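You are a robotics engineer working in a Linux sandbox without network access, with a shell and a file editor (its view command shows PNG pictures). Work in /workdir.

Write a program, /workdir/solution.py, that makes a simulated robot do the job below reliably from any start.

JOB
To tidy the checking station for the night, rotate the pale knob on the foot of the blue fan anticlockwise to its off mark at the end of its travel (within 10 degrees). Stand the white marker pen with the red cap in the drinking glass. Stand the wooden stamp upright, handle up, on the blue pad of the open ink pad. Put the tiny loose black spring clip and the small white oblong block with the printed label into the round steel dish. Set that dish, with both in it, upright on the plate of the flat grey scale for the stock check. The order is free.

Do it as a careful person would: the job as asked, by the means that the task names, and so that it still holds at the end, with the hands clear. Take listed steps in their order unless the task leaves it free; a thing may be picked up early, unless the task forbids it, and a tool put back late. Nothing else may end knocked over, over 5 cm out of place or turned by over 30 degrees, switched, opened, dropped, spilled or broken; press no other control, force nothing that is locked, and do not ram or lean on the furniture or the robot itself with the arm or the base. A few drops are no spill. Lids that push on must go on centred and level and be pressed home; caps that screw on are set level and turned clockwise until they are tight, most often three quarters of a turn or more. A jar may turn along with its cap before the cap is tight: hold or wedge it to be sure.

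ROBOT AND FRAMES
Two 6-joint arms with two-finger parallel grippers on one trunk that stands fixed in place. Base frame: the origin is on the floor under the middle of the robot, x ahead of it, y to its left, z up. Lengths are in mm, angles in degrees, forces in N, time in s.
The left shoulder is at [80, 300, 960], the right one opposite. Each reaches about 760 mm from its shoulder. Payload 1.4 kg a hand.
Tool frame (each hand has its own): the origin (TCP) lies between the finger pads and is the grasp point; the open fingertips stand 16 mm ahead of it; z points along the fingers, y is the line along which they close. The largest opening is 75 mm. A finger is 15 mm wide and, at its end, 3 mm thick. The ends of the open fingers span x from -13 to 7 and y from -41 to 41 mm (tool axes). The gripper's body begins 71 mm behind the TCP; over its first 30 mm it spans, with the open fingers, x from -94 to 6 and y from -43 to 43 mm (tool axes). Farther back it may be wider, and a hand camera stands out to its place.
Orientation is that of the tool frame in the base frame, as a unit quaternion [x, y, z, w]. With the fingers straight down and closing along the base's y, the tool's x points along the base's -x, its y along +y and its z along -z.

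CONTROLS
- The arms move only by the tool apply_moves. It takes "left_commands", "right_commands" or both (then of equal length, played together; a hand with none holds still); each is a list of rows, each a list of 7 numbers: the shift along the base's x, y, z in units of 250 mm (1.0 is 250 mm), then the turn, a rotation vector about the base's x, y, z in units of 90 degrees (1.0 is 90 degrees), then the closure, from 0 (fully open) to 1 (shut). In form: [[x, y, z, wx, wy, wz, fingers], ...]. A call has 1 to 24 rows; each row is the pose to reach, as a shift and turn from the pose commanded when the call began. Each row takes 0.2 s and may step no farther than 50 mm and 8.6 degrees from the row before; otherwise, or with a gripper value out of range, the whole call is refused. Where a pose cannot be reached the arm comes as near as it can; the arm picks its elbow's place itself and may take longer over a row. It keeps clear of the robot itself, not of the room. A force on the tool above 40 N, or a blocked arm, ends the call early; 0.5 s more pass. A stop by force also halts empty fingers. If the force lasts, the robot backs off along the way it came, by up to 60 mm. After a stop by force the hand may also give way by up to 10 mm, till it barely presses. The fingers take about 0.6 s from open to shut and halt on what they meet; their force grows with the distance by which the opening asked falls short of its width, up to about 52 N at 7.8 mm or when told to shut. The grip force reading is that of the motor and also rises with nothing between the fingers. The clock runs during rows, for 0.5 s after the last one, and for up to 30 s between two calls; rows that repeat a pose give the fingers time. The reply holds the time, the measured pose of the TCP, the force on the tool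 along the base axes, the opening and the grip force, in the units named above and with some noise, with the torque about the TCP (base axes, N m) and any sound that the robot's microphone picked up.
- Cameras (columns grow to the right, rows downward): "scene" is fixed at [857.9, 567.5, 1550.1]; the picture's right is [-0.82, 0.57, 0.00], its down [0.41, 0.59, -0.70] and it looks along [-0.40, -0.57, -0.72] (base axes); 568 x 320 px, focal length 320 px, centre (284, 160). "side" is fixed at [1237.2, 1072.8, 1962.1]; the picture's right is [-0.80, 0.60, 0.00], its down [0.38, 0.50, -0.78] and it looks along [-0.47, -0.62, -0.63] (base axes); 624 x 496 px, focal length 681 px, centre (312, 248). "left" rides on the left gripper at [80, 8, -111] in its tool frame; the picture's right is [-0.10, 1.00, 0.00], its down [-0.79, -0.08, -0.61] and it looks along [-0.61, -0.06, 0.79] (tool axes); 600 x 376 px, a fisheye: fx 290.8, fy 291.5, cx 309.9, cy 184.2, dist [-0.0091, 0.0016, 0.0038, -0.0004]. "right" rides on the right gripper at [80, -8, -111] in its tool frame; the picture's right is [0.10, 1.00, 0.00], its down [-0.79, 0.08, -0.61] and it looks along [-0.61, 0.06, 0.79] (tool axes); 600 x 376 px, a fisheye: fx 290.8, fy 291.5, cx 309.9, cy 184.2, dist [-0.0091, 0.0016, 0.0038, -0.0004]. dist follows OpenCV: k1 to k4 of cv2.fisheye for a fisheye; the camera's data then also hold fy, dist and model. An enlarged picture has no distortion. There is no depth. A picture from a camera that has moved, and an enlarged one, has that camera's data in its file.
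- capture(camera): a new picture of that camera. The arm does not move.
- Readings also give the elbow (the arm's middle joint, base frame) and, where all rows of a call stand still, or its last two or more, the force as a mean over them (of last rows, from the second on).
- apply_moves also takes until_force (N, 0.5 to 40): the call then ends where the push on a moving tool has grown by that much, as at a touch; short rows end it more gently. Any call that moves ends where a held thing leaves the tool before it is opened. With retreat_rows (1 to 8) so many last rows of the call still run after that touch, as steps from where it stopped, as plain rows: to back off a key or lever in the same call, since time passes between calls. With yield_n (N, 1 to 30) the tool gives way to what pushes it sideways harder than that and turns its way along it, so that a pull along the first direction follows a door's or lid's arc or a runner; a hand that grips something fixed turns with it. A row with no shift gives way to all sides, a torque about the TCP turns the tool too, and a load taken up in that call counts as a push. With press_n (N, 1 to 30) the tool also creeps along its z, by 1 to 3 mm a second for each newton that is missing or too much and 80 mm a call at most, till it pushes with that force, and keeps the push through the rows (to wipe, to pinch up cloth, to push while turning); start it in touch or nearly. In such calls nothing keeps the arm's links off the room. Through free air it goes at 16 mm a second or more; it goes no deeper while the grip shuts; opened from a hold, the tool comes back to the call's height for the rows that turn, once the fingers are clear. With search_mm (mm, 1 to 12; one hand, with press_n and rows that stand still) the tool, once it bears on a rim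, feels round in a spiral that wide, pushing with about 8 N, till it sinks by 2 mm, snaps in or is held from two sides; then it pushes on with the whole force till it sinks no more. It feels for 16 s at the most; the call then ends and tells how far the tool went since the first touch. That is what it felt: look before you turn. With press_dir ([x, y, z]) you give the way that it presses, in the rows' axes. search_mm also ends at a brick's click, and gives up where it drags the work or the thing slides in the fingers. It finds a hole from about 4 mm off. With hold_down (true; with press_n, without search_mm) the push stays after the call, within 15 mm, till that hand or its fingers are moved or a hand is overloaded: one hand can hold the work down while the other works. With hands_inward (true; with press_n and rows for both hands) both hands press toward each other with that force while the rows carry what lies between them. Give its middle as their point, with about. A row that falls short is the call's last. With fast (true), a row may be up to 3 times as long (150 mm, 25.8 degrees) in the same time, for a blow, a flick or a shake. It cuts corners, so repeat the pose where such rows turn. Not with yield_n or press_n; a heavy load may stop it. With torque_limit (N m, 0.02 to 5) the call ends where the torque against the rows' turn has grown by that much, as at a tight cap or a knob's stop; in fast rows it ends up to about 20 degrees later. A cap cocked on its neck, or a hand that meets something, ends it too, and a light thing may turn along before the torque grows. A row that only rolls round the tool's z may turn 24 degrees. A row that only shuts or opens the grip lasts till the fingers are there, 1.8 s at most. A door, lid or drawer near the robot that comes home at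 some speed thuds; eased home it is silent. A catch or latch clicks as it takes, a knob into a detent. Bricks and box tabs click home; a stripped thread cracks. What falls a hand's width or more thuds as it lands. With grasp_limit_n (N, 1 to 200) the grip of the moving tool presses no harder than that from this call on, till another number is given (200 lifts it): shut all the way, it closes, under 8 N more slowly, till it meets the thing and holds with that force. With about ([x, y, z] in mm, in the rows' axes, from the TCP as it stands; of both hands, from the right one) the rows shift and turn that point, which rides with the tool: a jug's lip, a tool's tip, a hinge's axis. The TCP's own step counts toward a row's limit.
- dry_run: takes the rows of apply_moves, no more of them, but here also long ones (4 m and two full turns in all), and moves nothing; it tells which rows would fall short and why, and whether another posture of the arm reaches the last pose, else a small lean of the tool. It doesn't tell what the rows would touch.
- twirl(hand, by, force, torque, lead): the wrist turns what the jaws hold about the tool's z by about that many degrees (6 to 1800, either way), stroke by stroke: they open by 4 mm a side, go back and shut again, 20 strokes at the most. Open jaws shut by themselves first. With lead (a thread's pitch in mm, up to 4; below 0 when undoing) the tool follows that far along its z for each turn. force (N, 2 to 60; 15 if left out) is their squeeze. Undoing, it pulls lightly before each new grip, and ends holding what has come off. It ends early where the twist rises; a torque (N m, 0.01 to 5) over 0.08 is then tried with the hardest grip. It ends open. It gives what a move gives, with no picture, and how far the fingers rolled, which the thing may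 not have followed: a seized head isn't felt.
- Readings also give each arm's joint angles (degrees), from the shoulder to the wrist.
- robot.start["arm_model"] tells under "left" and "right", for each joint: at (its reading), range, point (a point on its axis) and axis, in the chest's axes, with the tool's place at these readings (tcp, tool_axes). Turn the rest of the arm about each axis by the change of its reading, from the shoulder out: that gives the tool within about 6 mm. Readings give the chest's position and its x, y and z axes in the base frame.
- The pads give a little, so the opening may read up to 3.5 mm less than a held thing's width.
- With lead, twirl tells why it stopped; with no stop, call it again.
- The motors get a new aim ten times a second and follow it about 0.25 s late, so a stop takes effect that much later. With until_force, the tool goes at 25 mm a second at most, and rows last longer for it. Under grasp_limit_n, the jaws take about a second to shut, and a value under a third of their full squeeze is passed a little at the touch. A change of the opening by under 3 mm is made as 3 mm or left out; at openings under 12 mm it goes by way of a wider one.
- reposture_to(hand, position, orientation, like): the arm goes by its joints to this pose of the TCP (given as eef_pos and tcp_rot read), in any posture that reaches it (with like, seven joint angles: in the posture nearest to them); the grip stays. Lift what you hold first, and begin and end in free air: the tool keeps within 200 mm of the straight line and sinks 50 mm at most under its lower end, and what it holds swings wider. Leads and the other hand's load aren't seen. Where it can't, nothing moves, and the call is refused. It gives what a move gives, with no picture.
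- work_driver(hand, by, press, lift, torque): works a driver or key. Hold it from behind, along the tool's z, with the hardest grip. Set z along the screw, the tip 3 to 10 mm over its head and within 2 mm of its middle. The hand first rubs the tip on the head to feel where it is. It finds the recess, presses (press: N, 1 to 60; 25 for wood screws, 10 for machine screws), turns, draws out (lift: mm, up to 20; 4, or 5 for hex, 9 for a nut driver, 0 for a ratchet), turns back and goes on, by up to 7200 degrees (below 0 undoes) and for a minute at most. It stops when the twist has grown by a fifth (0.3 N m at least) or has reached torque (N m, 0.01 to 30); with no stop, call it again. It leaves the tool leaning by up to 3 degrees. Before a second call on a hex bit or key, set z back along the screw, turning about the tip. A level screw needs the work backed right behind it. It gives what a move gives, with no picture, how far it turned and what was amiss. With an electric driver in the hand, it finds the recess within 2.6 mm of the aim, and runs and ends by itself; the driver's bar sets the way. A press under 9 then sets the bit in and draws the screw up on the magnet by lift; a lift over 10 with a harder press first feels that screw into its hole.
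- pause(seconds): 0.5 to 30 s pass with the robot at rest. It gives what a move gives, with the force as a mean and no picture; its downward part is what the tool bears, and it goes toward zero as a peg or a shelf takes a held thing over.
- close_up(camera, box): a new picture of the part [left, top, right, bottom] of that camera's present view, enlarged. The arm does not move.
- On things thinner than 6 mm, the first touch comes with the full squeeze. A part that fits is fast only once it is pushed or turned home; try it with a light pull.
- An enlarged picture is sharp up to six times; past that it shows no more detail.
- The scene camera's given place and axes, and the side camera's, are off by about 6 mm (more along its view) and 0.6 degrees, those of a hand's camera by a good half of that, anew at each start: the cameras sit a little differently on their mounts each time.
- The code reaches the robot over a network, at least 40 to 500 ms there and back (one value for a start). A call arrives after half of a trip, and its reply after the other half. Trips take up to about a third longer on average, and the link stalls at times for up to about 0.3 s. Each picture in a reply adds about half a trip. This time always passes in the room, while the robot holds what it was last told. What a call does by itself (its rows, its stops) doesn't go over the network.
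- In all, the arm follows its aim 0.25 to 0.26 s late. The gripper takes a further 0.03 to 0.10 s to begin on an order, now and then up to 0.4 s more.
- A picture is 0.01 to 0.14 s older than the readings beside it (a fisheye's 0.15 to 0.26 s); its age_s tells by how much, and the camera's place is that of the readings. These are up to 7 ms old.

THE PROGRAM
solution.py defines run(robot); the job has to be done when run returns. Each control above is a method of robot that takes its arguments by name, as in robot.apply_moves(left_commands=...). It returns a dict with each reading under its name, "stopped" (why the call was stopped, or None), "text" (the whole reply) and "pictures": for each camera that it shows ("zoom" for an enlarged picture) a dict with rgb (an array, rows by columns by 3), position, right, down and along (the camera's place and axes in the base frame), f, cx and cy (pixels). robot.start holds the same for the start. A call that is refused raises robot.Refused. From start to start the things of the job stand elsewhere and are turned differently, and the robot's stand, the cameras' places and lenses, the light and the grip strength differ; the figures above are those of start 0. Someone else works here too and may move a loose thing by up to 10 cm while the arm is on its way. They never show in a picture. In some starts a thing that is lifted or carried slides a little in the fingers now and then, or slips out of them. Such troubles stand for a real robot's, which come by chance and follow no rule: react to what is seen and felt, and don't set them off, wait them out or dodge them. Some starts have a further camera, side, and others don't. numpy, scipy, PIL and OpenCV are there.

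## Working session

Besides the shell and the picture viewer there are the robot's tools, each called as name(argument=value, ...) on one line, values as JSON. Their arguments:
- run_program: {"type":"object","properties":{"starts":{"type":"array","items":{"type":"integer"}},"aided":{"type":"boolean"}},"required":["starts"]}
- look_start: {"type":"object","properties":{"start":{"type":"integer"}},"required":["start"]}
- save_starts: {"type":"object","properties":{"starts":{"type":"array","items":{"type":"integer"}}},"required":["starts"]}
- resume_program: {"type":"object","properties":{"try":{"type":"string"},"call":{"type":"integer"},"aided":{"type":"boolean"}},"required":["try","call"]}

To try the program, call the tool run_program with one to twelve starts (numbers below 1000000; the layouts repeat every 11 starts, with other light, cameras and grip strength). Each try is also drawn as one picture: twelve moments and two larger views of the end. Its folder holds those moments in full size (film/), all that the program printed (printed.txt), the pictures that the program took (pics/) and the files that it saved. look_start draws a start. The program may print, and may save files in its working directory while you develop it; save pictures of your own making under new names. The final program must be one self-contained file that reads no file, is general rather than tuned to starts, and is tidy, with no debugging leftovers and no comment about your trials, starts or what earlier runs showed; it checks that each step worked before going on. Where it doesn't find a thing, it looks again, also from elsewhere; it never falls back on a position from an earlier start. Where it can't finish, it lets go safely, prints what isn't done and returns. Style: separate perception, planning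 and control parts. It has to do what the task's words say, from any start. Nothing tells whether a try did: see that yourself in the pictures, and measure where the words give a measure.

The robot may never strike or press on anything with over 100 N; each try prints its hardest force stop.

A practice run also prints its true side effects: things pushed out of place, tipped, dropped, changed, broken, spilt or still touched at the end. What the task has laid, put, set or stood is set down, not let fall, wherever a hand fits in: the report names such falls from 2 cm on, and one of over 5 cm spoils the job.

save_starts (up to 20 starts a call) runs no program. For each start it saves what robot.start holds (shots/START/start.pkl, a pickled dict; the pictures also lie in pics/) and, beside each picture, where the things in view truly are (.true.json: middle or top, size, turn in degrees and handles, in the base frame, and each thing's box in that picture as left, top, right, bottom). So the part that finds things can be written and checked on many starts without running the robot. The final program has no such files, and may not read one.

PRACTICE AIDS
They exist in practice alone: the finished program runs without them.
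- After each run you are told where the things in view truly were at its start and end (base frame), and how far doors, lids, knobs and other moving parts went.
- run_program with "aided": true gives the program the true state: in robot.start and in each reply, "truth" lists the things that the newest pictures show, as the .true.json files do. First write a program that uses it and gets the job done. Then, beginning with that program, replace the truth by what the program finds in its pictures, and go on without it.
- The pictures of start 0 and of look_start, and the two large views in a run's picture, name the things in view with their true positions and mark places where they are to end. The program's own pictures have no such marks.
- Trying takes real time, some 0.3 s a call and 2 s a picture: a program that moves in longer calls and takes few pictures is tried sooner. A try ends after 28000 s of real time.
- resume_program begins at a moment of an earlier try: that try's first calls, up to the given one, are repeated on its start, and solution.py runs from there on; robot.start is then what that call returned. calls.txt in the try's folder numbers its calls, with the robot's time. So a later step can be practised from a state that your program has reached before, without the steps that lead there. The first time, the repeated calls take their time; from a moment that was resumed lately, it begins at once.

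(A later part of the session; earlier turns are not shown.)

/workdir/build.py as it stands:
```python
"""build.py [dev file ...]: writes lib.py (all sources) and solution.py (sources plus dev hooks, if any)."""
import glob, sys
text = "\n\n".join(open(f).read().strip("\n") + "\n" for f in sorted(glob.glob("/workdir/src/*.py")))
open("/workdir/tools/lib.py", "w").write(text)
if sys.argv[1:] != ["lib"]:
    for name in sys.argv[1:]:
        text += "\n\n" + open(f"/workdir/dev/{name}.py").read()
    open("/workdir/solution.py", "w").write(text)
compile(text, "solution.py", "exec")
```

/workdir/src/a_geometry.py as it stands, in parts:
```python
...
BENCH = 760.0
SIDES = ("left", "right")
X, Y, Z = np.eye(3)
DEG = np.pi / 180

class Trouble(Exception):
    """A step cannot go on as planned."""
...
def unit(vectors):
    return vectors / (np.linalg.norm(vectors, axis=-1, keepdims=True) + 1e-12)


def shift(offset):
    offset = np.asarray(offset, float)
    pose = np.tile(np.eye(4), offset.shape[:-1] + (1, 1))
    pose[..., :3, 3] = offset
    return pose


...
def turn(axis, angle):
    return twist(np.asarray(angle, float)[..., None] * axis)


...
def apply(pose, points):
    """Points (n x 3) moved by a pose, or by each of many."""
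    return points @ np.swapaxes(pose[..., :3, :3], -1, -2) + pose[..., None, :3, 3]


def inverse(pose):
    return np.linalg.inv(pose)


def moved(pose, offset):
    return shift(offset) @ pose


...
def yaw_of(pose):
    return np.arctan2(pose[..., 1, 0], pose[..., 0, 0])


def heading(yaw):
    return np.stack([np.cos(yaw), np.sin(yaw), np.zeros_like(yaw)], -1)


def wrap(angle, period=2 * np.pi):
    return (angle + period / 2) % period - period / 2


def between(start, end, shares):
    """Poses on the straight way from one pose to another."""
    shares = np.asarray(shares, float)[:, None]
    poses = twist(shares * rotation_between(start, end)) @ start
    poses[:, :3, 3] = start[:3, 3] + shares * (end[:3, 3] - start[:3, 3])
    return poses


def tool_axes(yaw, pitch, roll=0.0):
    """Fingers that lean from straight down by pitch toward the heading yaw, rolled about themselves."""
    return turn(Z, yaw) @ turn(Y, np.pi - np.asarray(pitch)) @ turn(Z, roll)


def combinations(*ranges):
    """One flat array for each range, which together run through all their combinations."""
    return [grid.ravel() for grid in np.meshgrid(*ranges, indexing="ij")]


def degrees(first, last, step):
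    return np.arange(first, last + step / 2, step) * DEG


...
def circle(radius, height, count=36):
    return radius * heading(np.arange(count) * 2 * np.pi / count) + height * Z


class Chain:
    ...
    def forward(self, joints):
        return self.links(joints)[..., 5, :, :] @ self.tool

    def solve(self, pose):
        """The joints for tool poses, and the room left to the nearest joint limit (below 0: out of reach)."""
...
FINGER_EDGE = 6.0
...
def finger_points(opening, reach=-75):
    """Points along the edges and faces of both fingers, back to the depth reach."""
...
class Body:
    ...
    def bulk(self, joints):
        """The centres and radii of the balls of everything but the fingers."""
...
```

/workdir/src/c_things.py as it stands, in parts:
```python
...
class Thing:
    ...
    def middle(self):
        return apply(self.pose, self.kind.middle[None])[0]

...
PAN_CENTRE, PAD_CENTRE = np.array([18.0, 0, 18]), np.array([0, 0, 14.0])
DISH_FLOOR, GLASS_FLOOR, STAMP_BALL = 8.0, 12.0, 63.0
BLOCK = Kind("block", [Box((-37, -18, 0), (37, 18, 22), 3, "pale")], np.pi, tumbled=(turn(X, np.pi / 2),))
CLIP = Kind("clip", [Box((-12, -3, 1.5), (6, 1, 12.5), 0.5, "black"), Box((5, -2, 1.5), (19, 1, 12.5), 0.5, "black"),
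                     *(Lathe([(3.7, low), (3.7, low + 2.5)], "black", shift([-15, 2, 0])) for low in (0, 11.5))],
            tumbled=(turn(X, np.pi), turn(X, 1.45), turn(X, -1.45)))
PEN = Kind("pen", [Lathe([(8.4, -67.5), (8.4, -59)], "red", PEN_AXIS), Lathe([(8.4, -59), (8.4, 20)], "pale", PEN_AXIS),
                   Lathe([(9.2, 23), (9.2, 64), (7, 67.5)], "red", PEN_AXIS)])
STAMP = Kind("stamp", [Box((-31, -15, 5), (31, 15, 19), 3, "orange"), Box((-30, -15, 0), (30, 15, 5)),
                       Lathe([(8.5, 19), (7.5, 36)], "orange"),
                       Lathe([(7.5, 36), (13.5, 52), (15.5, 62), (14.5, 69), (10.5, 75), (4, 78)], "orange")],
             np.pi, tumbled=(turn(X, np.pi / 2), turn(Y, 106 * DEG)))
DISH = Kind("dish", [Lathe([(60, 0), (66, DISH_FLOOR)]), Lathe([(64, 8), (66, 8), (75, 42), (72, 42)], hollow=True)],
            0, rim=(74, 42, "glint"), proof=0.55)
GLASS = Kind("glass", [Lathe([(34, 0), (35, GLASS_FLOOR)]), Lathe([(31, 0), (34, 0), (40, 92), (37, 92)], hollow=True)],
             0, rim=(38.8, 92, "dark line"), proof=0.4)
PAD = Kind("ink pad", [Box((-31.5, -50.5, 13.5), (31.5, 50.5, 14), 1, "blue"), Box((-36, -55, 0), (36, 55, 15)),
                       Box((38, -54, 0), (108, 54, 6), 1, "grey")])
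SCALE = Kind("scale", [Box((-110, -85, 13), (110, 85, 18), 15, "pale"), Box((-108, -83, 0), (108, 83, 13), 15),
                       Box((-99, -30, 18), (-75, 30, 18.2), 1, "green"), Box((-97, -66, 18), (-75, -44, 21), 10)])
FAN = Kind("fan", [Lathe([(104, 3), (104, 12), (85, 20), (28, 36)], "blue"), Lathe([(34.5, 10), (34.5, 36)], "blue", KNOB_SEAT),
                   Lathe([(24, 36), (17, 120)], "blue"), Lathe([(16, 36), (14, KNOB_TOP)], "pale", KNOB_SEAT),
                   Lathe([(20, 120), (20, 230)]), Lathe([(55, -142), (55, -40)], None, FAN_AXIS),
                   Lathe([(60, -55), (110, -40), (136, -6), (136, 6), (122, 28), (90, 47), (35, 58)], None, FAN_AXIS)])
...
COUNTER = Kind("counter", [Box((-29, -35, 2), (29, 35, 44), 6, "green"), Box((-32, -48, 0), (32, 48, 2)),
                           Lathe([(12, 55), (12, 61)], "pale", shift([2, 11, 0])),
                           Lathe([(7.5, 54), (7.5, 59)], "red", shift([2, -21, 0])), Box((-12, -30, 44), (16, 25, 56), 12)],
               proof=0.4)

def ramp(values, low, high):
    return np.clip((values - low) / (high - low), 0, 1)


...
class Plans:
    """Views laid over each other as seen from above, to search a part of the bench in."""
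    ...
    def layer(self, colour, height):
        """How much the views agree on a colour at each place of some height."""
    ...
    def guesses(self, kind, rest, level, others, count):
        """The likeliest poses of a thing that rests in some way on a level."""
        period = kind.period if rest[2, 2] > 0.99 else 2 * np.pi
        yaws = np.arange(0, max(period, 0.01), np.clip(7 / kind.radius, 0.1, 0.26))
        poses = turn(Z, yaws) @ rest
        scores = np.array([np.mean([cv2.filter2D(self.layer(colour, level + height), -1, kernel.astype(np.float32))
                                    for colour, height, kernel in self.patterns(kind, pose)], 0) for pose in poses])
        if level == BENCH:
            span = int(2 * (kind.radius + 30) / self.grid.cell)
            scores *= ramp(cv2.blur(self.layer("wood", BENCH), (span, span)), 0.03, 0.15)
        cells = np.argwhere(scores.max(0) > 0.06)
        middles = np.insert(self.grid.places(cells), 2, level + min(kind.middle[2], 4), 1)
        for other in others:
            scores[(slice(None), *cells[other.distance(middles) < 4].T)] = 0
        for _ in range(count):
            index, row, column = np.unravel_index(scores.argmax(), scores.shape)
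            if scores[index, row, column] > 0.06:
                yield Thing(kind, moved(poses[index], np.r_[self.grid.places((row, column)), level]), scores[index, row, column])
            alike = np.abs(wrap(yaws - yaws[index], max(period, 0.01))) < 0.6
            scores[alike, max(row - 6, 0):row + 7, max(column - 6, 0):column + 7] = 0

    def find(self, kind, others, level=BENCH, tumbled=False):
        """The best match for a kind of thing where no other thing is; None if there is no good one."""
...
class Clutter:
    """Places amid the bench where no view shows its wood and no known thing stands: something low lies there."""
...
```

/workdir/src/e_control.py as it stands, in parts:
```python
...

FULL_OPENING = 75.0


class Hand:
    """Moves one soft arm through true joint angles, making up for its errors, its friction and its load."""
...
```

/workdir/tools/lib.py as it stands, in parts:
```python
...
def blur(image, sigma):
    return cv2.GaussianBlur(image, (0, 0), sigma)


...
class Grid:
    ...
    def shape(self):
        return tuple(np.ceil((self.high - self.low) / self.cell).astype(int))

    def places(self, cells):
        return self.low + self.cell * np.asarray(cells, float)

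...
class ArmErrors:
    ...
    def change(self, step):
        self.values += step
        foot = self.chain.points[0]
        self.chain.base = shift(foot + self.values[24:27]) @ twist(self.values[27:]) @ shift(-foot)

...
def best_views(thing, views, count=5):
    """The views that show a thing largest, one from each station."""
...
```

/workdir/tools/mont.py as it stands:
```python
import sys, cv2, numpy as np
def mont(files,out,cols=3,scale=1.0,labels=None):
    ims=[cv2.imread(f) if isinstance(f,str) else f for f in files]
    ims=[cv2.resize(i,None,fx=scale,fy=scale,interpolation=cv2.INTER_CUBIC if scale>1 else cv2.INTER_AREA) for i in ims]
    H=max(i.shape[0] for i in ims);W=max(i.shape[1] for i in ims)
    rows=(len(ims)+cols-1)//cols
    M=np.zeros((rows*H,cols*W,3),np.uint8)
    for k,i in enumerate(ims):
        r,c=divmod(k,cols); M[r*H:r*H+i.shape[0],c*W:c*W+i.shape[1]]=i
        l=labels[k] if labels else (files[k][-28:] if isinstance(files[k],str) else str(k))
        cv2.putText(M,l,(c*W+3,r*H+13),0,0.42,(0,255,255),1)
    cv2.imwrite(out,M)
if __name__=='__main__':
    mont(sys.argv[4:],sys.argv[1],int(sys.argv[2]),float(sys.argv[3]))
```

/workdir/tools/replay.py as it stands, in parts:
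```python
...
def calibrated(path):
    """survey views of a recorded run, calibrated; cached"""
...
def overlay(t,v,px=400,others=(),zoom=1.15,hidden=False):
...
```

View /workdir/v/a.png

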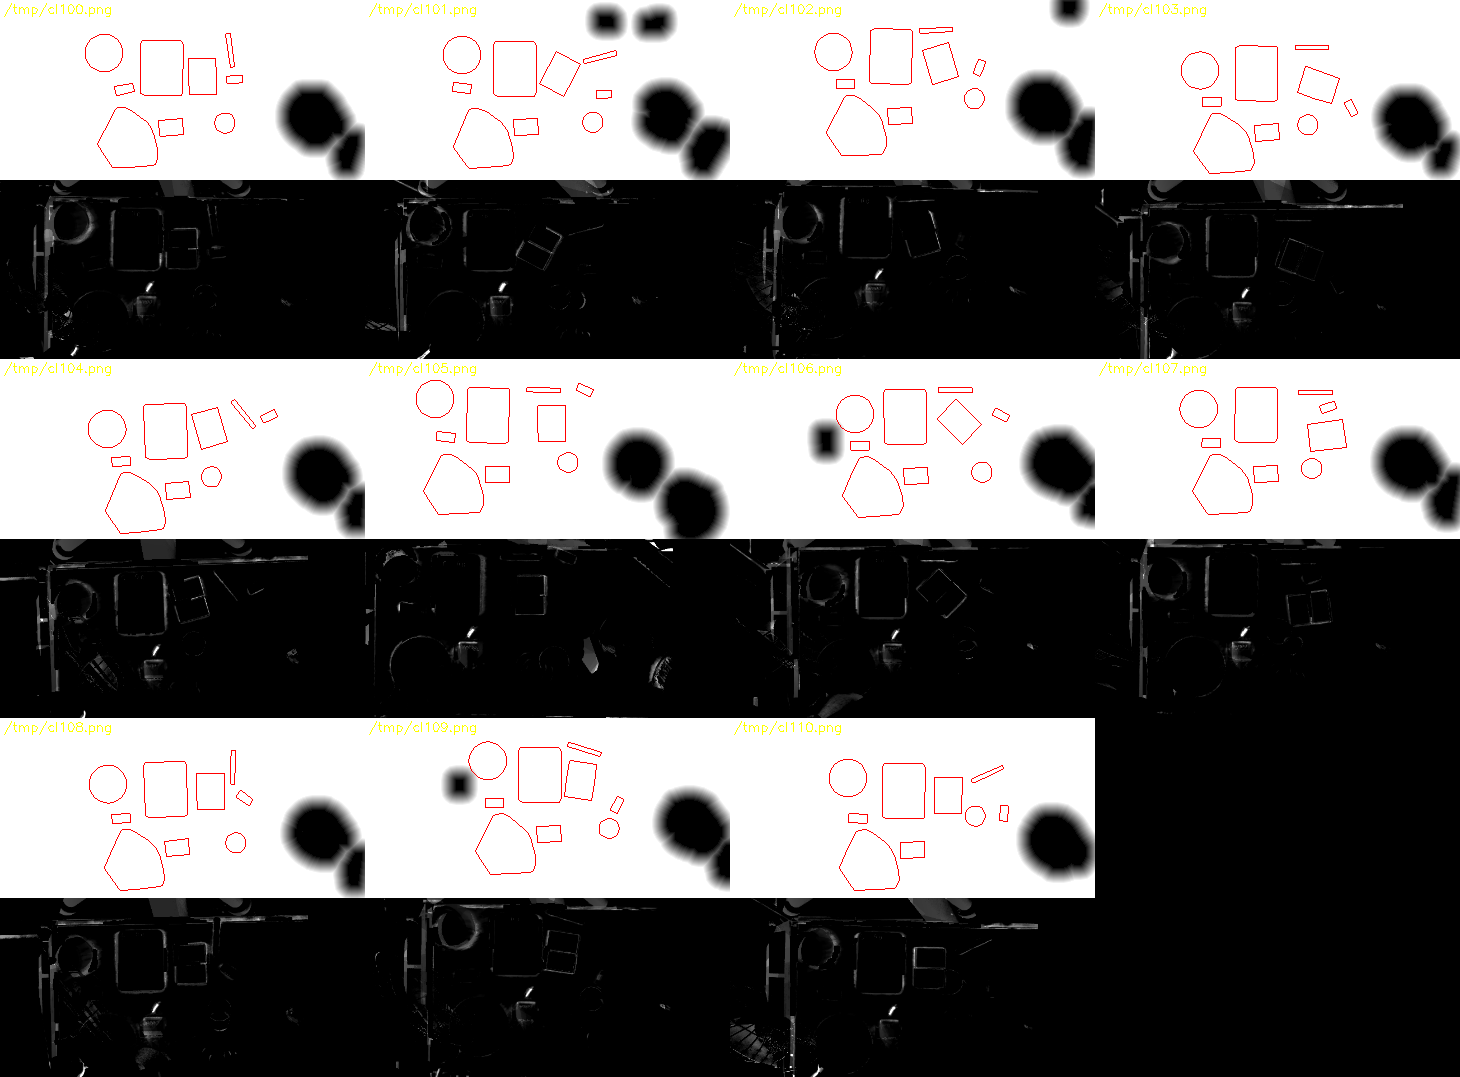

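```bash
cd /workdir && python - <<'E'
p='src/c_things.py'; s=open(p).read()
s=s.replace('''        if level == BENCH:
            span = int(2 * (kind.radius + 30) / self.grid.cell)
            scores *= ramp(cv2.blur(self.layer("wood", BENCH), (span, span)), 0.03, 0.15)
        cells = np.argwhere(scores.max(0) > 0.06)
        middles = np.insert(self.grid.places(cells), 2, level + min(kind.middle[2], 4), 1)
        for other in others:
            scores[(slice(None), *cells[other.distance(middles) < 4].T)] = 0
''','''        if level == BENCH:
            span = int(2 * (kind.radius + 30) / self.grid.cell)
            scores *= ramp(cv2.blur(self.layer("wood", BENCH), (span, span)), 0.03, 0.15)
        cells = np.argwhere(scores.max(0) > 0.06)
        feet = np.insert(self.grid.places(cells), 2, level + 5, 1)
        wrong = np.abs(level_under(feet, others) - level) > 2
        for other in others:
            wrong |= other.distance(feet) < 4
        scores[(slice(None), *cells[wrong].T)] = 0
''')
s=s.replace('''def ramp(values''','''FLOORS = {SCALE: PAN_CENTRE[2], PAD: PAD_CENTRE[2], DISH: DISH_FLOOR}


def level_under(points, things):
    """The height of what a thing would rest on, if it were let down at some points."""
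    level = np.full(points.shape[:-1], BENCH)
    for thing in things:
        if thing.kind in FLOORS:
            floor = thing.place[2] + FLOORS[thing.kind]
            level = np.where(thing.distance(points * (1, 1, 0) + (floor - 2) * Z) < 0, np.maximum(level, floor), level)
    return level


def ramp(values''')
open(p,'w').write(s)
E
cat > src/d_planning.py <<'E'
# ======================================================================================================
# Planning
# ======================================================================================================

def strain(value, least, enough):
    """A cost that is 0 from enough on, 1 at the least that will do, and endless below that."""
    return np.where(value < least, np.inf, np.clip((enough - value) / (enough - least), 0, 1) ** 2)


def bearing(hand, points):
    """The direction in which points lie from an arm's base."""
    return np.arctan2(*np.moveaxis(points - hand.chain.points[0], -1, 0)[1::-1])


class Obstacles:
    """Tells how near an arm comes to the things on the bench."""

    FAR = 70.0

    def __init__(self, things, clutter):
        self.things, self.clutter = list(things), clutter

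    def without(self, kind):
        return Obstacles([thing for thing in self.things if thing.kind is not kind], self.clutter)

    def distance(self, points):
        nearest = np.minimum(self.clutter.distance(points), self.FAR)
        for thing in self.things:
            box = apply(thing.pose, thing.kind.box)
            close = np.all((points > box.min(0) - self.FAR) & (points < box.max(0) + self.FAR), -1)
            nearest[close] = np.minimum(nearest[close], thing.distance(points[close]))
        return nearest

    def gaps(self, hand, joints, opening, load=None, floor=None):
        """The gap left by an arm's body, and that left by its fingers and their load, which may come down on a floor."""
        centres, radii = hand.body.bulk(joints)
        body = np.min(np.minimum(self.distance(centres), centres[..., 2] - BENCH) - radii, -1)
        points = np.vstack([finger_points(opening), apply(load.pose, load.kind.skin) if load else np.empty((0, 3))])
        points = apply(hand.chain.forward(joints), points)
        if floor is not None:
            points[..., 2] = np.maximum(points[..., 2], floor + 12)
        return body, np.minimum(self.distance(points), points[..., 2] - BENCH).min(-1)

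    def cost(self, hand, poses, opening, load=None, floor=None):
        """How awkward each straight way is; poses holds a row of tool poses for each way."""
        joints, room = hand.solve(poses)
        cost = 2 * strain(room.min(-1), 0.5 * DEG, 12 * DEG)
        fine = np.isfinite(cost)
        if fine.any():
            body, fingers = self.gaps(hand, joints[fine], opening, load, floor)
            cost[fine] += 4 * strain(body.min(-1), 4, 25) + 4 * strain(fingers.min(-1), 1.5, 10)
        return cost


def ways_in(poses, approaches):
    """For each tool pose, a few poses on the straight way to it from an offset."""
    return moved(poses[:, None], np.array([0, 0.25, 0.55, 1])[:, None] * approaches[:, None])


def lowest_finger(poses, opening):
    return apply(poses, finger_points(opening, -20))[..., 2].min(-1)


# ---- Looking ------------------------------------------------------------------------------------------

def plan_look(hand, target, size, obstacles, taken=()):
    """A tool pose from which the hand's camera sees a point from near and above, and not as from the places taken."""
    yaws, pitches, rolls, aims, ranges = combinations(bearing(hand, target) + degrees(-60, 60, 20), degrees(-20, 70, 10),
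                                                      degrees(-90, 90, 30), degrees(20, 28, 8), (60 + 1.5 * size) * np.array([1, 1.25, 1.6]) + 90)
    poses = tool_axes(yaws, pitches, rolls)
    rays = np.einsum("nab,nb->na", poses[:, :3, :3], np.c_[-np.sin(aims), 0 * aims, np.cos(aims)])
    eyes = target - ranges[:, None] * rays
    poses[:, :3, 3] = eyes - poses[:, :3, :3] @ hand.lens[:3, 3]
    joints, room = hand.solve(poses)
    cost = (3 * strain(room, 3 * DEG, 18 * DEG) + 4 * strain(-rays[:, 2], 0.3, 0.95) + ranges / 250 + 0.2 * np.abs(rolls)
            + 0.1 * np.abs(joints - hand.joints).sum(-1))
    for place in taken:
        cost += 2 * ramp(rays @ unit(target - place), 0.82, 1)
    best = np.argsort(cost)[:300]
    best = best[np.isfinite(cost[best])]
    sight = np.linspace(target + (size + 5) * -rays[best], eyes[best], 14, axis=1)
    cost = (cost[best] + 3 * strain(np.minimum(*obstacles.gaps(hand, joints[best], FULL_OPENING)), 18, 40)
            + 3 * ramp(obstacles.without(GLASS).distance(sight).min(-1), 12, 0))
    return (poses[best[cost.argmin()]], cost.min()) if np.isfinite(cost).any() else (None, np.inf)


# ---- Picking up and setting down ----------------------------------------------------------------------

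@dataclass
class Handling:
    """How a kind of thing is held: pinches are rows of a point, a closing axis and a width, in its own frame."""

    pinches: list
    margin: float
    force: float
    tilts: np.ndarray
    lift: float
    keep_level: bool = False


def rim_pinch(angle):
    outward = heading(angle)
    return np.r_[70.5 * outward + 31 * Z, unit(outward - 0.25 * Z), 3]


HANDLING = {
    BLOCK: Handling([np.r_[0, 0, 11, Y, 36], np.r_[0, 0, 11, Z, 22]], 11, 35, degrees(-24, 24, 4), 30),
    CLIP: Handling([np.r_[-1, -1, 7, Y, 4], np.r_[-3, -1, 7, Z, 12]], 11, 30, degrees(-24, 24, 4), 30),
    PEN: Handling([np.r_[end, 0, 9, 0, np.cos(a), np.sin(a), 17.5] for end in (-40, 40) for a in degrees(0, 170, 10)],
                  11, 35, np.zeros(1), 30),
    STAMP: Handling([np.r_[STAMP_BALL * Z - 2 * Z, heading(a), 31] for a in degrees(0, 170, 10)], 12, 35,
                    degrees(-16, 16, 8), 30, True),
    DISH: Handling([rim_pinch(a) for a in degrees(0, 350, 10)], 12, 200, degrees(-5, 5, 5), 34, True)}
PAD_SPOT = np.array([-3.0, 0, 4])


@dataclass
class Grasp:
    """A way to take a thing. The load is the thing as it then sits in the tool's frame."""

    pose: np.ndarray
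    approach: np.ndarray
    width: float
    opening: float
    floor: float
    load: Thing
    cost: float


@dataclass
class Release:
    pose: np.ndarray
    approach: np.ndarray
    cost: float


def pinch_poses(thing, pinch, tilts, floor, opening):
    """Tool poses for a pinch, how the thing would sit in the shut fingers for each, and how poor that hold is."""
    point, axis, width = apply(thing.pose, pinch[None, :3])[0], thing.pose[:3, :3] @ pinch[3:6], pinch[6]
    down = unit(axis[2] * axis - Z)
    frame = np.eye(4)
    frame[:3, :3] = np.transpose([np.cross(axis, down), axis, down])
    flips, leans, tilts = combinations((0, np.pi), degrees(-60, 60, 7.5), tilts)
    square_on = frame @ turn(Z, flips) @ turn(Y, leans)
    poses = square_on @ turn(X, tilts)
    poses[:, :3, 3] = point - poses[:, :3, :3] @ PAD_SPOT
    raised = np.maximum(floor + 1.5 - lowest_finger(poses, opening), 0)
    poses[:, 2, 3] += raised
    spots = apply(inverse(poses), point[None])[:, 0]
    bite = 16 - spots[:, 2] - width / 2 * np.abs(np.tan(tilts)) * (thing.kind is BLOCK)
    loads = inverse(poses) @ thing.pose
    if thing.kind is not STAMP:
        loads = shift(spots) @ turn(X, tilts) @ shift(-spots) @ loads
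    loads = moved(loads, -spots * Y)
    edge = np.minimum(FINGER_EDGE - spots[:, 0], spots[:, 0] + 23 - spots[:, 2])
    cost = 2 * strain(bite, 1, 9) + 2 * strain(edge, 1.5, 7) + (tilts / (20 * DEG)) ** 2 + 0.3 * leans ** 2
    return poses, loads, cost + strain(-poses[:, 2, 2], 0.3, 0.8)


def plan_grasps(hand, thing, obstacles):
    """The ways for a hand to take a thing, the best first."""
    handling, grasps = HANDLING[thing.kind], []
    floor = apply(thing.pose, thing.kind.vertices)[:, 2].min()
    for pinch in handling.pinches:
        if abs(thing.pose[2, :3] @ pinch[3:6]) < 0.55:
            opening = pinch[6] + 2 * handling.margin
            poses, loads, own = pinch_poses(thing, pinch, handling.tilts, floor, opening)
            fine = np.isfinite(own) & (hand.solve(poses)[1] > 0)
            for slant in (0.6, 0) if fine.any() else ():
                approaches = 60 * unit((1 - slant) * Z - slant * poses[fine, :3, 2])
                costs = own[fine] + 0.2 * (not slant) + obstacles.cost(hand, ways_in(poses[fine], approaches), opening, None, floor)
                grasps += [Grasp(pose, approach, pinch[6], opening, floor, Thing(thing.kind, load), cost)
                           for pose, approach, load, cost in zip(poses[fine], approaches, loads[fine], costs) if cost < np.inf]
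    return sorted(grasps, key=lambda grasp: grasp.cost)


def goals(load, home):
    """Poses in which a held thing would be rightly placed, a cost for each, and how high to come in from."""
    foot = home.place
    if load.kind is PEN:
        leans, ways, spins = combinations(degrees(0, 16, 8), degrees(0, 315, 45), degrees(0, 345, 15))
        gripped_end = np.sign(inverse(load.pose)[0, 3])
        upright = shift(67.5 * Z) @ turn(Y, -gripped_end * np.pi / 2) @ shift(-9 * Z)
        feet = foot + (GLASS_FLOOR + 9 * np.sin(leans))[:, None] * Z - 55 * np.tan(leans)[:, None] * heading(ways)
        poses = shift(feet) @ turn(Z, ways) @ turn(Y, leans) @ turn(Z, spins - ways) @ upright
        wanted = (leans > 0) | (ways == 0)
        return poses[wanted], (2 * leans + 0.3 * (gripped_end < 0))[wanted], 100.0
    if load.kind is STAMP:
        halves, skews = combinations((-np.pi / 2, np.pi / 2), degrees(-30, 30, 5))
        return home.pose @ shift(PAD_CENTRE) @ turn(Z, halves + skews), (skews / (20 * DEG)) ** 2, 25.0
    if load.kind is DISH:
        poses = home.pose @ shift(PAN_CENTRE) @ turn(Z, degrees(0, 355, 5))
        return poses, np.zeros(len(poses)), 16.0
    aside = 22 if load.kind is BLOCK else 32
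    offsets = np.vstack([np.zeros(3), circle(aside, 0, 8)])
    yaws, spots, tips = combinations(degrees(0, 345, 15), np.arange(len(offsets)), degrees(-12, 12, 12))
    rest = min((load.kind.rest(tumble) for tumble in (np.eye(4), *load.kind.tumbled)),
               key=lambda pose: abs(pose[2, :3] @ load.pose[1, :3]))
    poses = turn(Z, yaws) @ turn(X, tips) @ rest
    sunk = apply(poses, load.kind.vertices)[..., 2].min(-1, keepdims=True)
    return moved(poses, foot + (DISH_FLOOR - sunk) * Z + offsets[spots]), 3 * np.abs(tips), 50.0


def plan_release(hand, grasp, home, obstacles):
    """The best way to set down what a grasp holds; None if there is none."""
    load = grasp.load
    targets, own, height = goals(load, home)
    poses = targets @ inverse(load.pose)
    floor = apply(targets[0], load.kind.vertices)[:, 2].min()
    opening = grasp.width + 12
    own = own + strain(lowest_finger(poses, opening) - floor, -4, 1)
    if HANDLING[load.kind].keep_level:
        own += 0.2 * np.abs(hand.solve(poses)[0] - hand.solve(grasp.pose)[0])[:, 5] ** 2
    approaches = np.tile(height * Z, (len(poses), 1))
    room = hand.solve(poses)[1]
    best = np.argsort(own + 2 * strain(room, 0.5 * DEG, 12 * DEG))[:120]
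    costs = own[best] + obstacles.without(load.kind).cost(hand, ways_in(poses[best], approaches[best]), opening, load, floor)
    index = best[costs.argmin()]
    return Release(poses[index], approaches[index], costs.min()) if costs.min() < np.inf else None


def plan_transfer(hand, thing, home, obstacles):
    """The grasp and the release that together cost least, and that cost."""
    best, tried = (None, None, np.inf), []
    for grasp in plan_grasps(hand, thing, obstacles):
        if grasp.cost >= best[2] or len(tried) > 60:
            break
        if not any(np.linalg.norm((grasp.pose - other)[:3] * (1, 1, 1, 0.01)) < 0.3 for other in tried):
            tried.append(grasp.pose)
            release = plan_release(hand, grasp, home, obstacles)
            if release and grasp.cost + release.cost < best[2]:
                best = grasp, release, grasp.cost + release.cost
    return best


# ---- Routes -------------------------------------------------------------------------------------------

def rest_pose(hand):
    """Where a hand waits, out of the way of the other hand and of the cameras."""
    outward = np.sign(hand.chain.points[0, 1])
    return shift([230, outward * 430, 1000]) @ tool_axes(outward * 35 * DEG, 20 * DEG)


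def swing(hand, start, end, level):
    """Joint angles from one tool pose to another, and the room along them. A level swing keeps the tool's lean."""
    (first, last), rooms = hand.solve(np.array([start, end]))
    shares = np.linspace(0, 1, 4 + int(np.abs(last - first).max() / (3 * DEG)))
    if not level:
        return first + shares[:, None] * (last - first), rooms[1:]
    base = hand.chain.points[0]
    about_base = shift(base) @ turn(Z, shares * (bearing(hand, end[:3, 3]) - bearing(hand, start[:3, 3]))) @ shift(-base)
    return hand.solve(about_base @ between(start, inverse(about_base[-1]) @ end, shares))


def detours(hand, start, end):
    """Rows of poses to pass through between two poses, from the lowest and shortest on."""
    def over(pose, height, drawn_in):
        return moved(pose, max(height - pose[2, 3], 0) * Z - drawn_in * heading(bearing(hand, pose[:3, 3])))

    yield []
    low = min(start[2, 3], end[2, 3])
    for rise, drawn_in in itertools.product((15, 30, 50, 75, 105, 140, 190), (0, 50, 120)):
        first, second = over(start, low + rise, drawn_in), over(end, low + rise, drawn_in)
        yield from ([first], [second], [first, second])
    for drawn_in in (0, 60, 130):
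        yield [over(start, start[2, 3] + 40, drawn_in), rest_pose(hand), over(end, end[2, 3] + 40, drawn_in)]


def plan_route(hand, end, obstacles, opening, load=None):
    """Legs of joint angles that take the tool to a pose, well clear of everything."""
    start, level = hand.pose, bool(load) and HANDLING[load.kind].keep_level
    ends = hand.solve(np.array([start, end]))[0]
    at_ends = np.minimum(*obstacles.gaps(hand, ends, opening, load))
    for wanted in (14 if load else 25, 7):
        for stops in detours(hand, start, end):
            poses = [start, *stops, end]
            legs, rooms = zip(*(swing(hand, a, b, level) for a, b in zip(poses, poses[1:]) if not np.allclose(a, b) or len(poses) == 2))
            if np.concatenate(rooms).min() > -1 * DEG:
                path = np.vstack(legs)
                travel = np.linalg.norm(hand.chain.forward(path)[:, None, :3, 3] - [start[:3, 3], end[:3, 3]], axis=-1)
                needed = np.minimum(wanted, np.min(at_ends - 2 + 0.08 * travel, -1))
                if np.all(np.minimum(*obstacles.gaps(hand, path, opening, load)) >= needed):
                    return legs
    raise Trouble(f"no free way for the {hand.side} arm")
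E
python - <<'E'
p='/workdir/src/a_geometry.py'; s=open(p).read()
s=s.replace('SIDES = ("left", "right")\n','SIDES = ("left", "right")\nFULL_OPENING = 75.0\n')
open(p,'w').write(s)
p='/workdir/src/e_control.py'; s=open(p).read()
s=s.replace('FULL_OPENING = 75.0\n\n\n','')
open(p,'w').write(s)
E
python build.py lib; cat >> tools/replay.py <<'E'
KIND={k.name:k for k in (FAN,SCALE,DISH,PAD,COUNTER,GLASS,BLOCK,PEN,STAMP,CLIP)}
def world(n):
    """hands, things and clutter of a recorded survey"""
    import os
    if not os.path.exists(f'/tmp/world{n}.pkl'):
        start,errors,use,sup=calibrated(f'runs/007_start{n}')
        found=[Thing(KIND[k],p) for k,p in pickle.load(open(f'/tmp/found{n}.pkl','rb')) if k!='clip']
        found.append(Plans(use,(300,-540),(820,560)).find(CLIP,found))
        pickle.dump((start,{s:e.values for s,e in errors.items()},[(t.kind.name,t.pose) for t in found],Clutter(use,found)),open(f'/tmp/world{n}.pkl','wb'))
    start,vals,found,cl=pickle.load(open(f'/tmp/world{n}.pkl','rb'))
    class R: pass
    r=R(); r.start=start; hands={s:Hand(r,s) for s in SIDES}
    for s in SIDES: hands[s].errors.change(vals[s]-hands[s].errors.values)
    return hands,{KIND[k]:Thing(KIND[k],p) for k,p in found},cl
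def describe(hand,pose):
    j,room=hand.solve(pose); z=pose[:3,2]
    return f"p{np.degrees(np.arccos(-z[2])):.0f} j5 {np.degrees(j[4])-90:.0f} j6 {np.degrees(j[5]):.0f} r{np.degrees(room):.0f}"
E
cat > /tmp/p1.py <<'E'
import sys; sys.path.insert(0,'/workdir/tools')
from replay import *
for n in sys.argv[1:]:
    hands,T,cl=world(n); t0=time.time(); out=[]
    def tr(k,home,T):
        res={s:plan_transfer(h,T[k],T[home],Obstacles(T.values(),cl)) for s,h in hands.items()}
        s=min(res,key=lambda s:res[s][2]); g,r,c=res[s]
        out.append(f"{k.name} "+(f"{s[0]} {g.cost:.1f}+{r.cost:.1f}" if g else "NONE"))
        if g: return {**T,k:Thing(k,r.pose@g.load.pose)}
        return T
    T1=tr(BLOCK,DISH,T); T1=tr(CLIP,DISH,T1); out.append('||')
    T2=tr(DISH,SCALE,T); T2=tr(BLOCK,DISH,T2); T2=tr(CLIP,DISH,T2); T2=tr(STAMP,PAD,T2); T2=tr(PEN,GLASS,T2)
    print(n,round(time.time()-t0),'; '.join(out),flush=True)
E
export OMP_NUM_THREADS=1; (python /tmp/p1.py 100 101 102 103 104 105 & python /tmp/p1.py 106 107 108 109 110; wait) 2>&1 | sort | tail -20
```

```text
100 7 block r 0.4+0.0; clip NONE; ||; dish r 0.0+0.0; block r 1.0+0.0; clip NONE; stamp l 0.0+0.0; pen l 0.1+0.6
101 6 block r 0.0+0.0; clip NONE; ||; dish r 0.0+0.0; block r 0.0+0.0; clip r 8.4+3.6; stamp l 0.0+0.0; pen l 0.1+0.0
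102 10 block r 0.7+1.0; clip r 4.3+1.4; ||; dish r 0.0+0.0; block r 0.4+0.0; clip l 2.6+3.6; stamp l 0.0+0.0; pen l 0.1+0.3
103 5 block r 7.4+0.0; clip NONE; ||; dish r 0.0+0.0; block r 2.6+0.0; clip NONE; stamp l 0.1+0.0; pen l 0.1+0.0
104 6 block r 4.9+0.0; clip NONE; ||; dish r 0.0+0.0; block r 2.5+0.5; clip NONE; stamp l 0.0+0.0; pen l 0.1+0.3
105 8 block r 0.0+0.0; clip NONE; ||; dish r 0.0+0.0; block r 0.0+0.0; clip NONE; stamp l 0.0+0.0; pen l 0.1+0.3
106 9 block r 0.6+1.0; clip l 1.8+3.8; ||; dish r 0.0+0.0; block r 0.0+1.0; clip l 1.8+2.2; stamp l 0.0+0.3; pen l 0.1+0.0
107 11 block r 0.8+0.0; clip r 3.6+3.5; ||; dish r 0.0+0.0; block r 0.5+0.0; clip l 3.7+3.6; stamp l 0.0+0.3; pen l 0.1+0.0
108 7 block r 1.9+0.0; clip NONE; ||; dish r 0.0+0.0; block r 2.5+0.0; clip NONE; stamp l 0.0+0.2; pen l 1.1+0.3
109 10 block r 0.4+0.0; clip r 6.4+3.4; ||; dish r 0.0+0.0; block r 0.4+0.0; clip l 3.7+3.6; stamp l 0.0+0.2; pen l 0.2+0.0
110 6 block r 1.6+0.0; clip NONE; ||; dish r 0.0+0.0; block r 1.6+0.0; clip l 4.1+4.0; stamp l 0.0+0.2; pen l 0.1+0.3
```

```bash
cd /workdir && cat > /tmp/p2.py <<'E'
import sys; sys.path.insert(0,'/workdir/tools')
from replay import *
for n in sys.argv[1:]:
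    hands,T,cl=world(n); t=T[CLIP]; ob=Obstacles(T.values(),cl)
    for s,h in hands.items():
        d=t.place-h.chain.points[0]; line=f"{n} {s[0]} rad {np.hypot(*d[:2]):.0f} rel {np.degrees(wrap(yaw_of(t.pose)-bearing(h,t.place),np.pi)):.0f}: "
        tilts=degrees(-40,40,4)
        poses,loads,own=pinch_poses(t,HANDLING[CLIP].pinches[0],tilts,BENCH,26)
        fl,le,ti=combinations((0, np.pi), degrees(-60, 60, 7.5), tilts)
        j,room=h.solve(poses); ok=np.where(room>0)[0]
        if len(ok):
            b,f=ob.gaps(h,j[ok],26,None,BENCH)
            for i in np.argsort(-np.minimum(np.minimum(b,f*2),15)+np.abs(ti[ok])*10)[:3]:
                k=ok[i]; c,r=h.body.bulk(j[k]); who=min(T.values(),key=lambda x:(x.distance(c)-r).min())
                line+=f"[le{np.degrees(le[k]):.0f} ti{np.degrees(ti[k]):.0f} {describe(h,poses[k])} b{b[i]:.0f}({who.kind.name[:3]}) f{f[i]:.0f} own{own[k]:.1f}] "
        print(line)
E
python /tmp/p2.py 100 101 102 103 104 105 106 107 108 109 110
```

```text
100 l rad 655 rel -6: [le-45 ti8 p46 j5 -15 j6 -7 r9 b15(ink) f8 owninf] [le-45 ti12 p46 j5 -20 j6 -8 r7 b18(ink) f8 owninf] [le-45 ti0 p45 j5 -6 j6 -5 r11 b13(ink) f7 own2.0] 
100 r rad 650 rel -61: [le-38 ti-20 p42 j5 21 j6 50 r7 b21(sca) f6 owninf] [le15 ti20 p25 j5 4 j6 -118 r1 b28(sca) f6 own4.3] [le7 ti24 p25 j5 -5 j6 -117 r2 b28(sca) f5 owninf] 
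101 l rad 676 rel -4: [le-45 ti4 p45 j5 -8 j6 -4 r0 b20(ink) f7 own2.6] [le-45 ti0 p45 j5 -3 j6 -3 r2 b20(ink) f7 own2.0] [le-45 ti-4 p45 j5 1 j6 -2 r2 b20(ink) f7 own2.6] 
101 r rad 632 rel -58: [le-38 ti-12 p39 j5 25 j6 51 r4 b27(sca) f7 own3.5] [le-38 ti-16 p40 j5 22 j6 49 r11 b23(sca) f7 owninf] [le-45 ti-8 p46 j5 35 j6 51 r4 b19(sca) f6 owninf] 
102 l rad 618 rel -6: [le-38 ti0 p38 j5 -4 j6 -5 r15 b28(ink) f7 own1.7] [le-30 ti0 p30 j5 -3 j6 -5 r0 b28(ink) f7 own1.4] [le-38 ti4 p38 j5 -9 j6 -6 r14 b28(ink) f8 own2.2] 
102 r rad 608 rel -64: [le-30 ti-12 p32 j5 22 j6 59 r6 b28(sca) f8 own3.1] [le-38 ti-8 p38 j5 31 j6 61 r4 b28(sca) f7 own2.9] [le-38 ti-12 p39 j5 29 j6 58 r12 b27(sca) f7 own3.5] 
103 l rad 674 rel -4: [le-45 ti4 p45 j5 -9 j6 -4 r3 b22(ink) f7 own2.6] [le-45 ti8 p46 j5 -13 j6 -5 r1 b16(ink) f8 owninf] [le-45 ti0 p45 j5 -4 j6 -3 r5 b26(ink) f7 own2.0] 
103 r rad 669 rel -57: [le-38 ti-24 p44 j5 15 j6 45 r5 b18(sca) f5 owninf] [le-38 ti-28 p46 j5 11 j6 44 r10 b15(sca) f4 owninf] [le-30 ti-28 p40 j5 6 j6 47 r2 b28(sca) f4 owninf] 
104 l rad 659 rel -5: [le-45 ti4 p45 j5 -9 j6 -4 r11 b20(ink) f7 own2.6] [le-45 ti8 p46 j5 -14 j6 -5 r10 b19(gla) f8 owninf] [le-45 ti0 p45 j5 -4 j6 -3 r12 b21(ink) f7 own2.0] 
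104 r rad 674 rel -58: [le-38 ti-28 p46 j5 13 j6 44 r6 b15(sca) f4 owninf] [le-38 ti-32 p48 j5 9 j6 43 r11 b11(sca) f3 owninf] [le-30 ti-32 p43 j5 4 j6 47 r3 b28(sca) f3 owninf] 
105 l rad 1035 rel 39: 
105 r rad 747 rel 4: 
106 l rad 594 rel -8: [le-38 ti0 p38 j5 -5 j6 -7 r22 b28(ink) f7 own1.7] [le-30 ti0 p30 j5 -4 j6 -7 r13 b28(cou) f7 own1.4] [le-38 ti4 p38 j5 -10 j6 -8 r21 b28(ink) f8 own2.2] 
106 r rad 642 rel -66: [le-38 ti-20 p42 j5 24 j6 55 r8 b21(sca) f6 owninf] [le-30 ti-20 p36 j5 17 j6 57 r0 b28(sca) f6 own4.6] [le15 ti20 p25 j5 6 j6 -113 r5 b28(sca) f6 own4.3] 
107 l rad 612 rel -2: [le-38 ti0 p38 j5 -2 j6 -1 r17 b28(sca) f7 own1.7] [le-30 ti0 p30 j5 -1 j6 -1 r5 b28(sca) f7 own1.4] [le-38 ti4 p38 j5 -6 j6 -2 r17 b28(sca) f8 own2.2] 
107 r rad 607 rel -61: [le-30 ti-12 p32 j5 19 j6 55 r8 b28(sca) f8 own3.1] [le-45 ti-4 p45 j5 38 j6 58 r6 b17(sca) f7 own2.6] [le-38 ti-8 p38 j5 29 j6 56 r8 b27(sca) f7 own2.9] 
108 l rad 655 rel -6: [le-45 ti4 p45 j5 -10 j6 -6 r12 b20(ink) f7 own2.6] [le-45 ti8 p46 j5 -15 j6 -7 r11 b19(ink) f8 owninf] [le-45 ti0 p45 j5 -5 j6 -5 r13 b18(ink) f7 own2.0] 
108 r rad 668 rel -60: [le-38 ti-24 p44 j5 17 j6 48 r4 b18(sca) f5 owninf] [le-38 ti-28 p46 j5 14 j6 46 r10 b15(sca) f4 owninf] [le-30 ti-28 p40 j5 8 j6 49 r1 b28(sca) f4 owninf] 
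109 l rad 592 rel -9: [le-38 ti0 p38 j5 -7 j6 -8 r21 b28(ink) f7 own1.7] [le-30 ti0 p30 j5 -5 j6 -9 r13 b28(ink) f7 own1.4] [le-38 ti4 p38 j5 -11 j6 -9 r20 b28(ink) f8 own2.2] 
109 r rad 636 rel -68: [le-38 ti-16 p40 j5 28 j6 59 r2 b23(sca) f7 owninf] [le-38 ti-20 p42 j5 25 j6 57 r10 b21(sca) f6 owninf] [le-30 ti-20 p36 j5 18 j6 59 r4 b28(sca) f6 own4.6] 
110 l rad 653 rel -13: [le-45 ti4 p45 j5 -16 j6 -12 r10 b20(ink) f8 own2.6] [le-45 ti0 p45 j5 -11 j6 -11 r11 b19(ink) f7 own2.0] [le-45 ti8 p46 j5 -20 j6 -13 r7 b19(ink) f8 owninf] 
110 r rad 688 rel -66: [le-38 ti-32 p48 j5 15 j6 50 r4 b11(sca) f3 owninf] [le-38 ti-36 p50 j5 12 j6 49 r9 b8(sca) f1 owninf] [le-30 ti-36 p46 j5 6 j6 53 r4 b24(sca) f1 owninf] 
```

```bash
cd /workdir && python - <<'E'
p='src/d_planning.py'; s=open(p).read()
s=s.replace('''            for slant in (0.6, 0) if fine.any() else ():
                approaches = 60 * unit((1 - slant) * Z - slant * poses[fine, :3, 2])
                costs = own[fine] + 0.2 * (not slant) + obstacles.cost(hand, ways_in(poses[fine], approaches), opening, None, floor)
''','''            for slant, extra in ((0.6, 0), (1.2, 0.1), (0, 0.2)) if fine.any() else ():
                approaches = 60 * unit((1 - slant) * Z - slant * poses[fine, :3, 2])
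                costs = own[fine] + extra + obstacles.cost(hand, ways_in(poses[fine], approaches), opening, None, floor)
''')
s=s.replace('''    aside = 22 if load.kind is BLOCK else 32
    offsets = np.vstack([np.zeros(3), circle(aside, 0, 8)])
    yaws, spots, tips = combinations(degrees(0, 345, 15), np.arange(len(offsets)), degrees(-12, 12, 12))
    rest = min((load.kind.rest(tumble) for tumble in (np.eye(4), *load.kind.tumbled)),
               key=lambda pose: abs(pose[2, :3] @ load.pose[1, :3]))
    poses = turn(Z, yaws) @ turn(X, tips) @ rest
    sunk = apply(poses, load.kind.vertices)[..., 2].min(-1, keepdims=True)
    return moved(poses, foot + (DISH_FLOOR - sunk) * Z + offsets[spots]), 3 * np.abs(tips), 50.0
''','''    small = load.kind is CLIP
    offsets = np.vstack([np.zeros(3), circle(30 if small else 20, 0, 8)])
    upward = inverse(load.pose)[:3, :3] @ load.up
    rest = min((load.kind.rest(tumble) for tumble in (np.eye(4), *load.kind.tumbled)), key=lambda pose: -pose[2, :3] @ upward)
    tips = degrees(-36, 36, 12) if small else degrees(-10, 10, 10)
    yaws, spots, nods, rolls = combinations(degrees(0, 340, 20), np.arange(len(offsets)), tips, degrees(-12, 12, 12))
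    poses = turn(Z, yaws) @ turn(Y, nods) @ turn(X, rolls) @ rest
    sunk = apply(poses, load.kind.vertices)[..., 2].min(-1, keepdims=True)
    costs = (1 if small else 4) * np.hypot(nods, rolls) + 0.3 * ((spots == 0) != small)
    return moved(poses, foot + (DISH_FLOOR - sunk) * Z + offsets[spots]), costs, 50.0
''')
s=s.replace('''    upward = inverse(load.pose)[:3, :3] @ load.up
    rest = min((load.kind.rest(tumble) for tumble in (np.eye(4), *load.kind.tumbled)), key=lambda pose: -pose[2, :3] @ upward)
''','''    rest = max((load.kind.rest(tumble) for tumble in (np.eye(4), *load.kind.tumbled)),
               key=lambda pose: pose[2, :3] @ (grasp.pose @ load.pose)[2, :3])
''')
s=s.replace('''def goals(load, home):
    """Poses in which a held thing would be rightly placed, a cost for each, and how high to come in from."""
    foot = home.place
''','''def goals(grasp, home):
    """Poses in which a held thing would be rightly placed, a cost for each, and how high to come in from."""
    load, foot = grasp.load, home.place
''')
s=s.replace("goals(load, home)","goals(grasp, home)")
s=s.replace('''    room = hand.solve(poses)[1]
    best = np.argsort(own + 2 * strain(room, 0.5 * DEG, 12 * DEG))[:120]
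    costs = own[best] + obstacles.without(load.kind).cost(hand, ways_in(poses[best], approaches[best]), opening, load, floor)
''','''    obstacles = obstacles.without(load.kind)
    best = np.argsort(own + 2 * strain(hand.solve(poses)[1], 0.5 * DEG, 12 * DEG))[:500]
    best = best[np.argsort(own[best] + obstacles.cost(hand, poses[best, None], opening, load, floor))[:40]]
    costs = own[best] + obstacles.cost(hand, ways_in(poses[best], approaches[best]), opening, load, floor)
''')
s=s.replace("+ 0.3 * ((spots == 0) != small)","+ 0.3 * (spots == 0)")
s=s.replace("len(tried) > 60","len(tried) > 40")
open(p,'w').write(s)
E
python build.py lib; cat > /tmp/f8.py <<'E'
import sys; sys.path.insert(0,'/workdir/tools')
from replay import *
start,errors,use,sup=calibrated('runs/007_start105'); hands,T,cl=world(105); t=T[CLIP]; print(t.place)
mont([overlay(t,v,300,zoom=2.5) for v in best_views(t,use)],'v/a.png',5)
E
python /tmp/f8.py; export OMP_NUM_THREADS=1; (python /tmp/p1.py 100 101 102 103 104 105 & python /tmp/p1.py 106 107 108 109 110; wait) 2>&1 | sort | tail -20
```

```text
[ 796.01 -428.09  760.  ]
100 10 block r 0.4+0.3; clip r 6.9+0.2; ||; dish r 0.0+0.0; block r 1.0+0.0; clip l 4.2+0.1; stamp l 0.0+0.0; pen l 0.1+0.6
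101 9 block r 0.0+0.0; clip r 4.9+0.0; ||; dish r 0.0+0.0; block r 0.0+0.0; clip l 6.8+0.2; stamp l 0.0+0.0; pen l 0.1+0.0
102 13 block r 0.7+0.3; clip r 3.9+2.0; ||; dish r 0.0+0.0; block r 0.4+0.0; clip l 2.6+0.0; stamp l 0.0+0.0; pen l 0.1+0.3
103 6 block r 7.4+0.0; clip NONE; ||; dish r 0.0+0.0; block r 1.7+0.4; clip l 5.6+2.3; stamp l 0.1+0.0; pen l 0.1+0.0
104 9 block r 4.5+0.1; clip NONE; ||; dish r 0.0+0.0; block r 2.0+0.3; clip l 4.1+0.3; stamp l 0.0+0.0; pen l 0.1+0.3
105 12 block r 0.0+0.2; clip NONE; ||; dish r 0.0+0.0; block r 0.0+0.2; clip NONE; stamp l 0.0+0.0; pen l 0.1+0.3
106 13 block r 0.6+0.4; clip l 1.8+3.9; ||; dish r 0.0+0.0; block r 0.0+0.4; clip l 1.8+2.1; stamp l 0.0+0.3; pen l 0.1+0.0
107 15 block r 0.0+0.3; clip r 3.6+1.8; ||; dish r 0.0+0.0; block r 0.4+0.0; clip l 2.5+0.0; stamp l 0.0+0.3; pen l 0.1+0.0
108 8 block r 1.8+0.1; clip l 3.0+2.6; ||; dish r 0.0+0.0; block r 1.6+0.4; clip l 4.2+2.3; stamp l 0.0+0.2; pen l 1.1+0.3
109 12 block r 0.0+0.3; clip r 6.3+1.7; ||; dish r 0.0+0.0; block r 0.4+0.0; clip l 1.9+0.0; stamp l 0.0+0.2; pen l 0.2+0.0
110 9 block r 1.1+0.3; clip NONE; ||; dish r 0.0+0.0; block r 1.5+0.0; clip l 4.1+0.0; stamp l 0.0+0.2; pen l 0.1+0.3
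```

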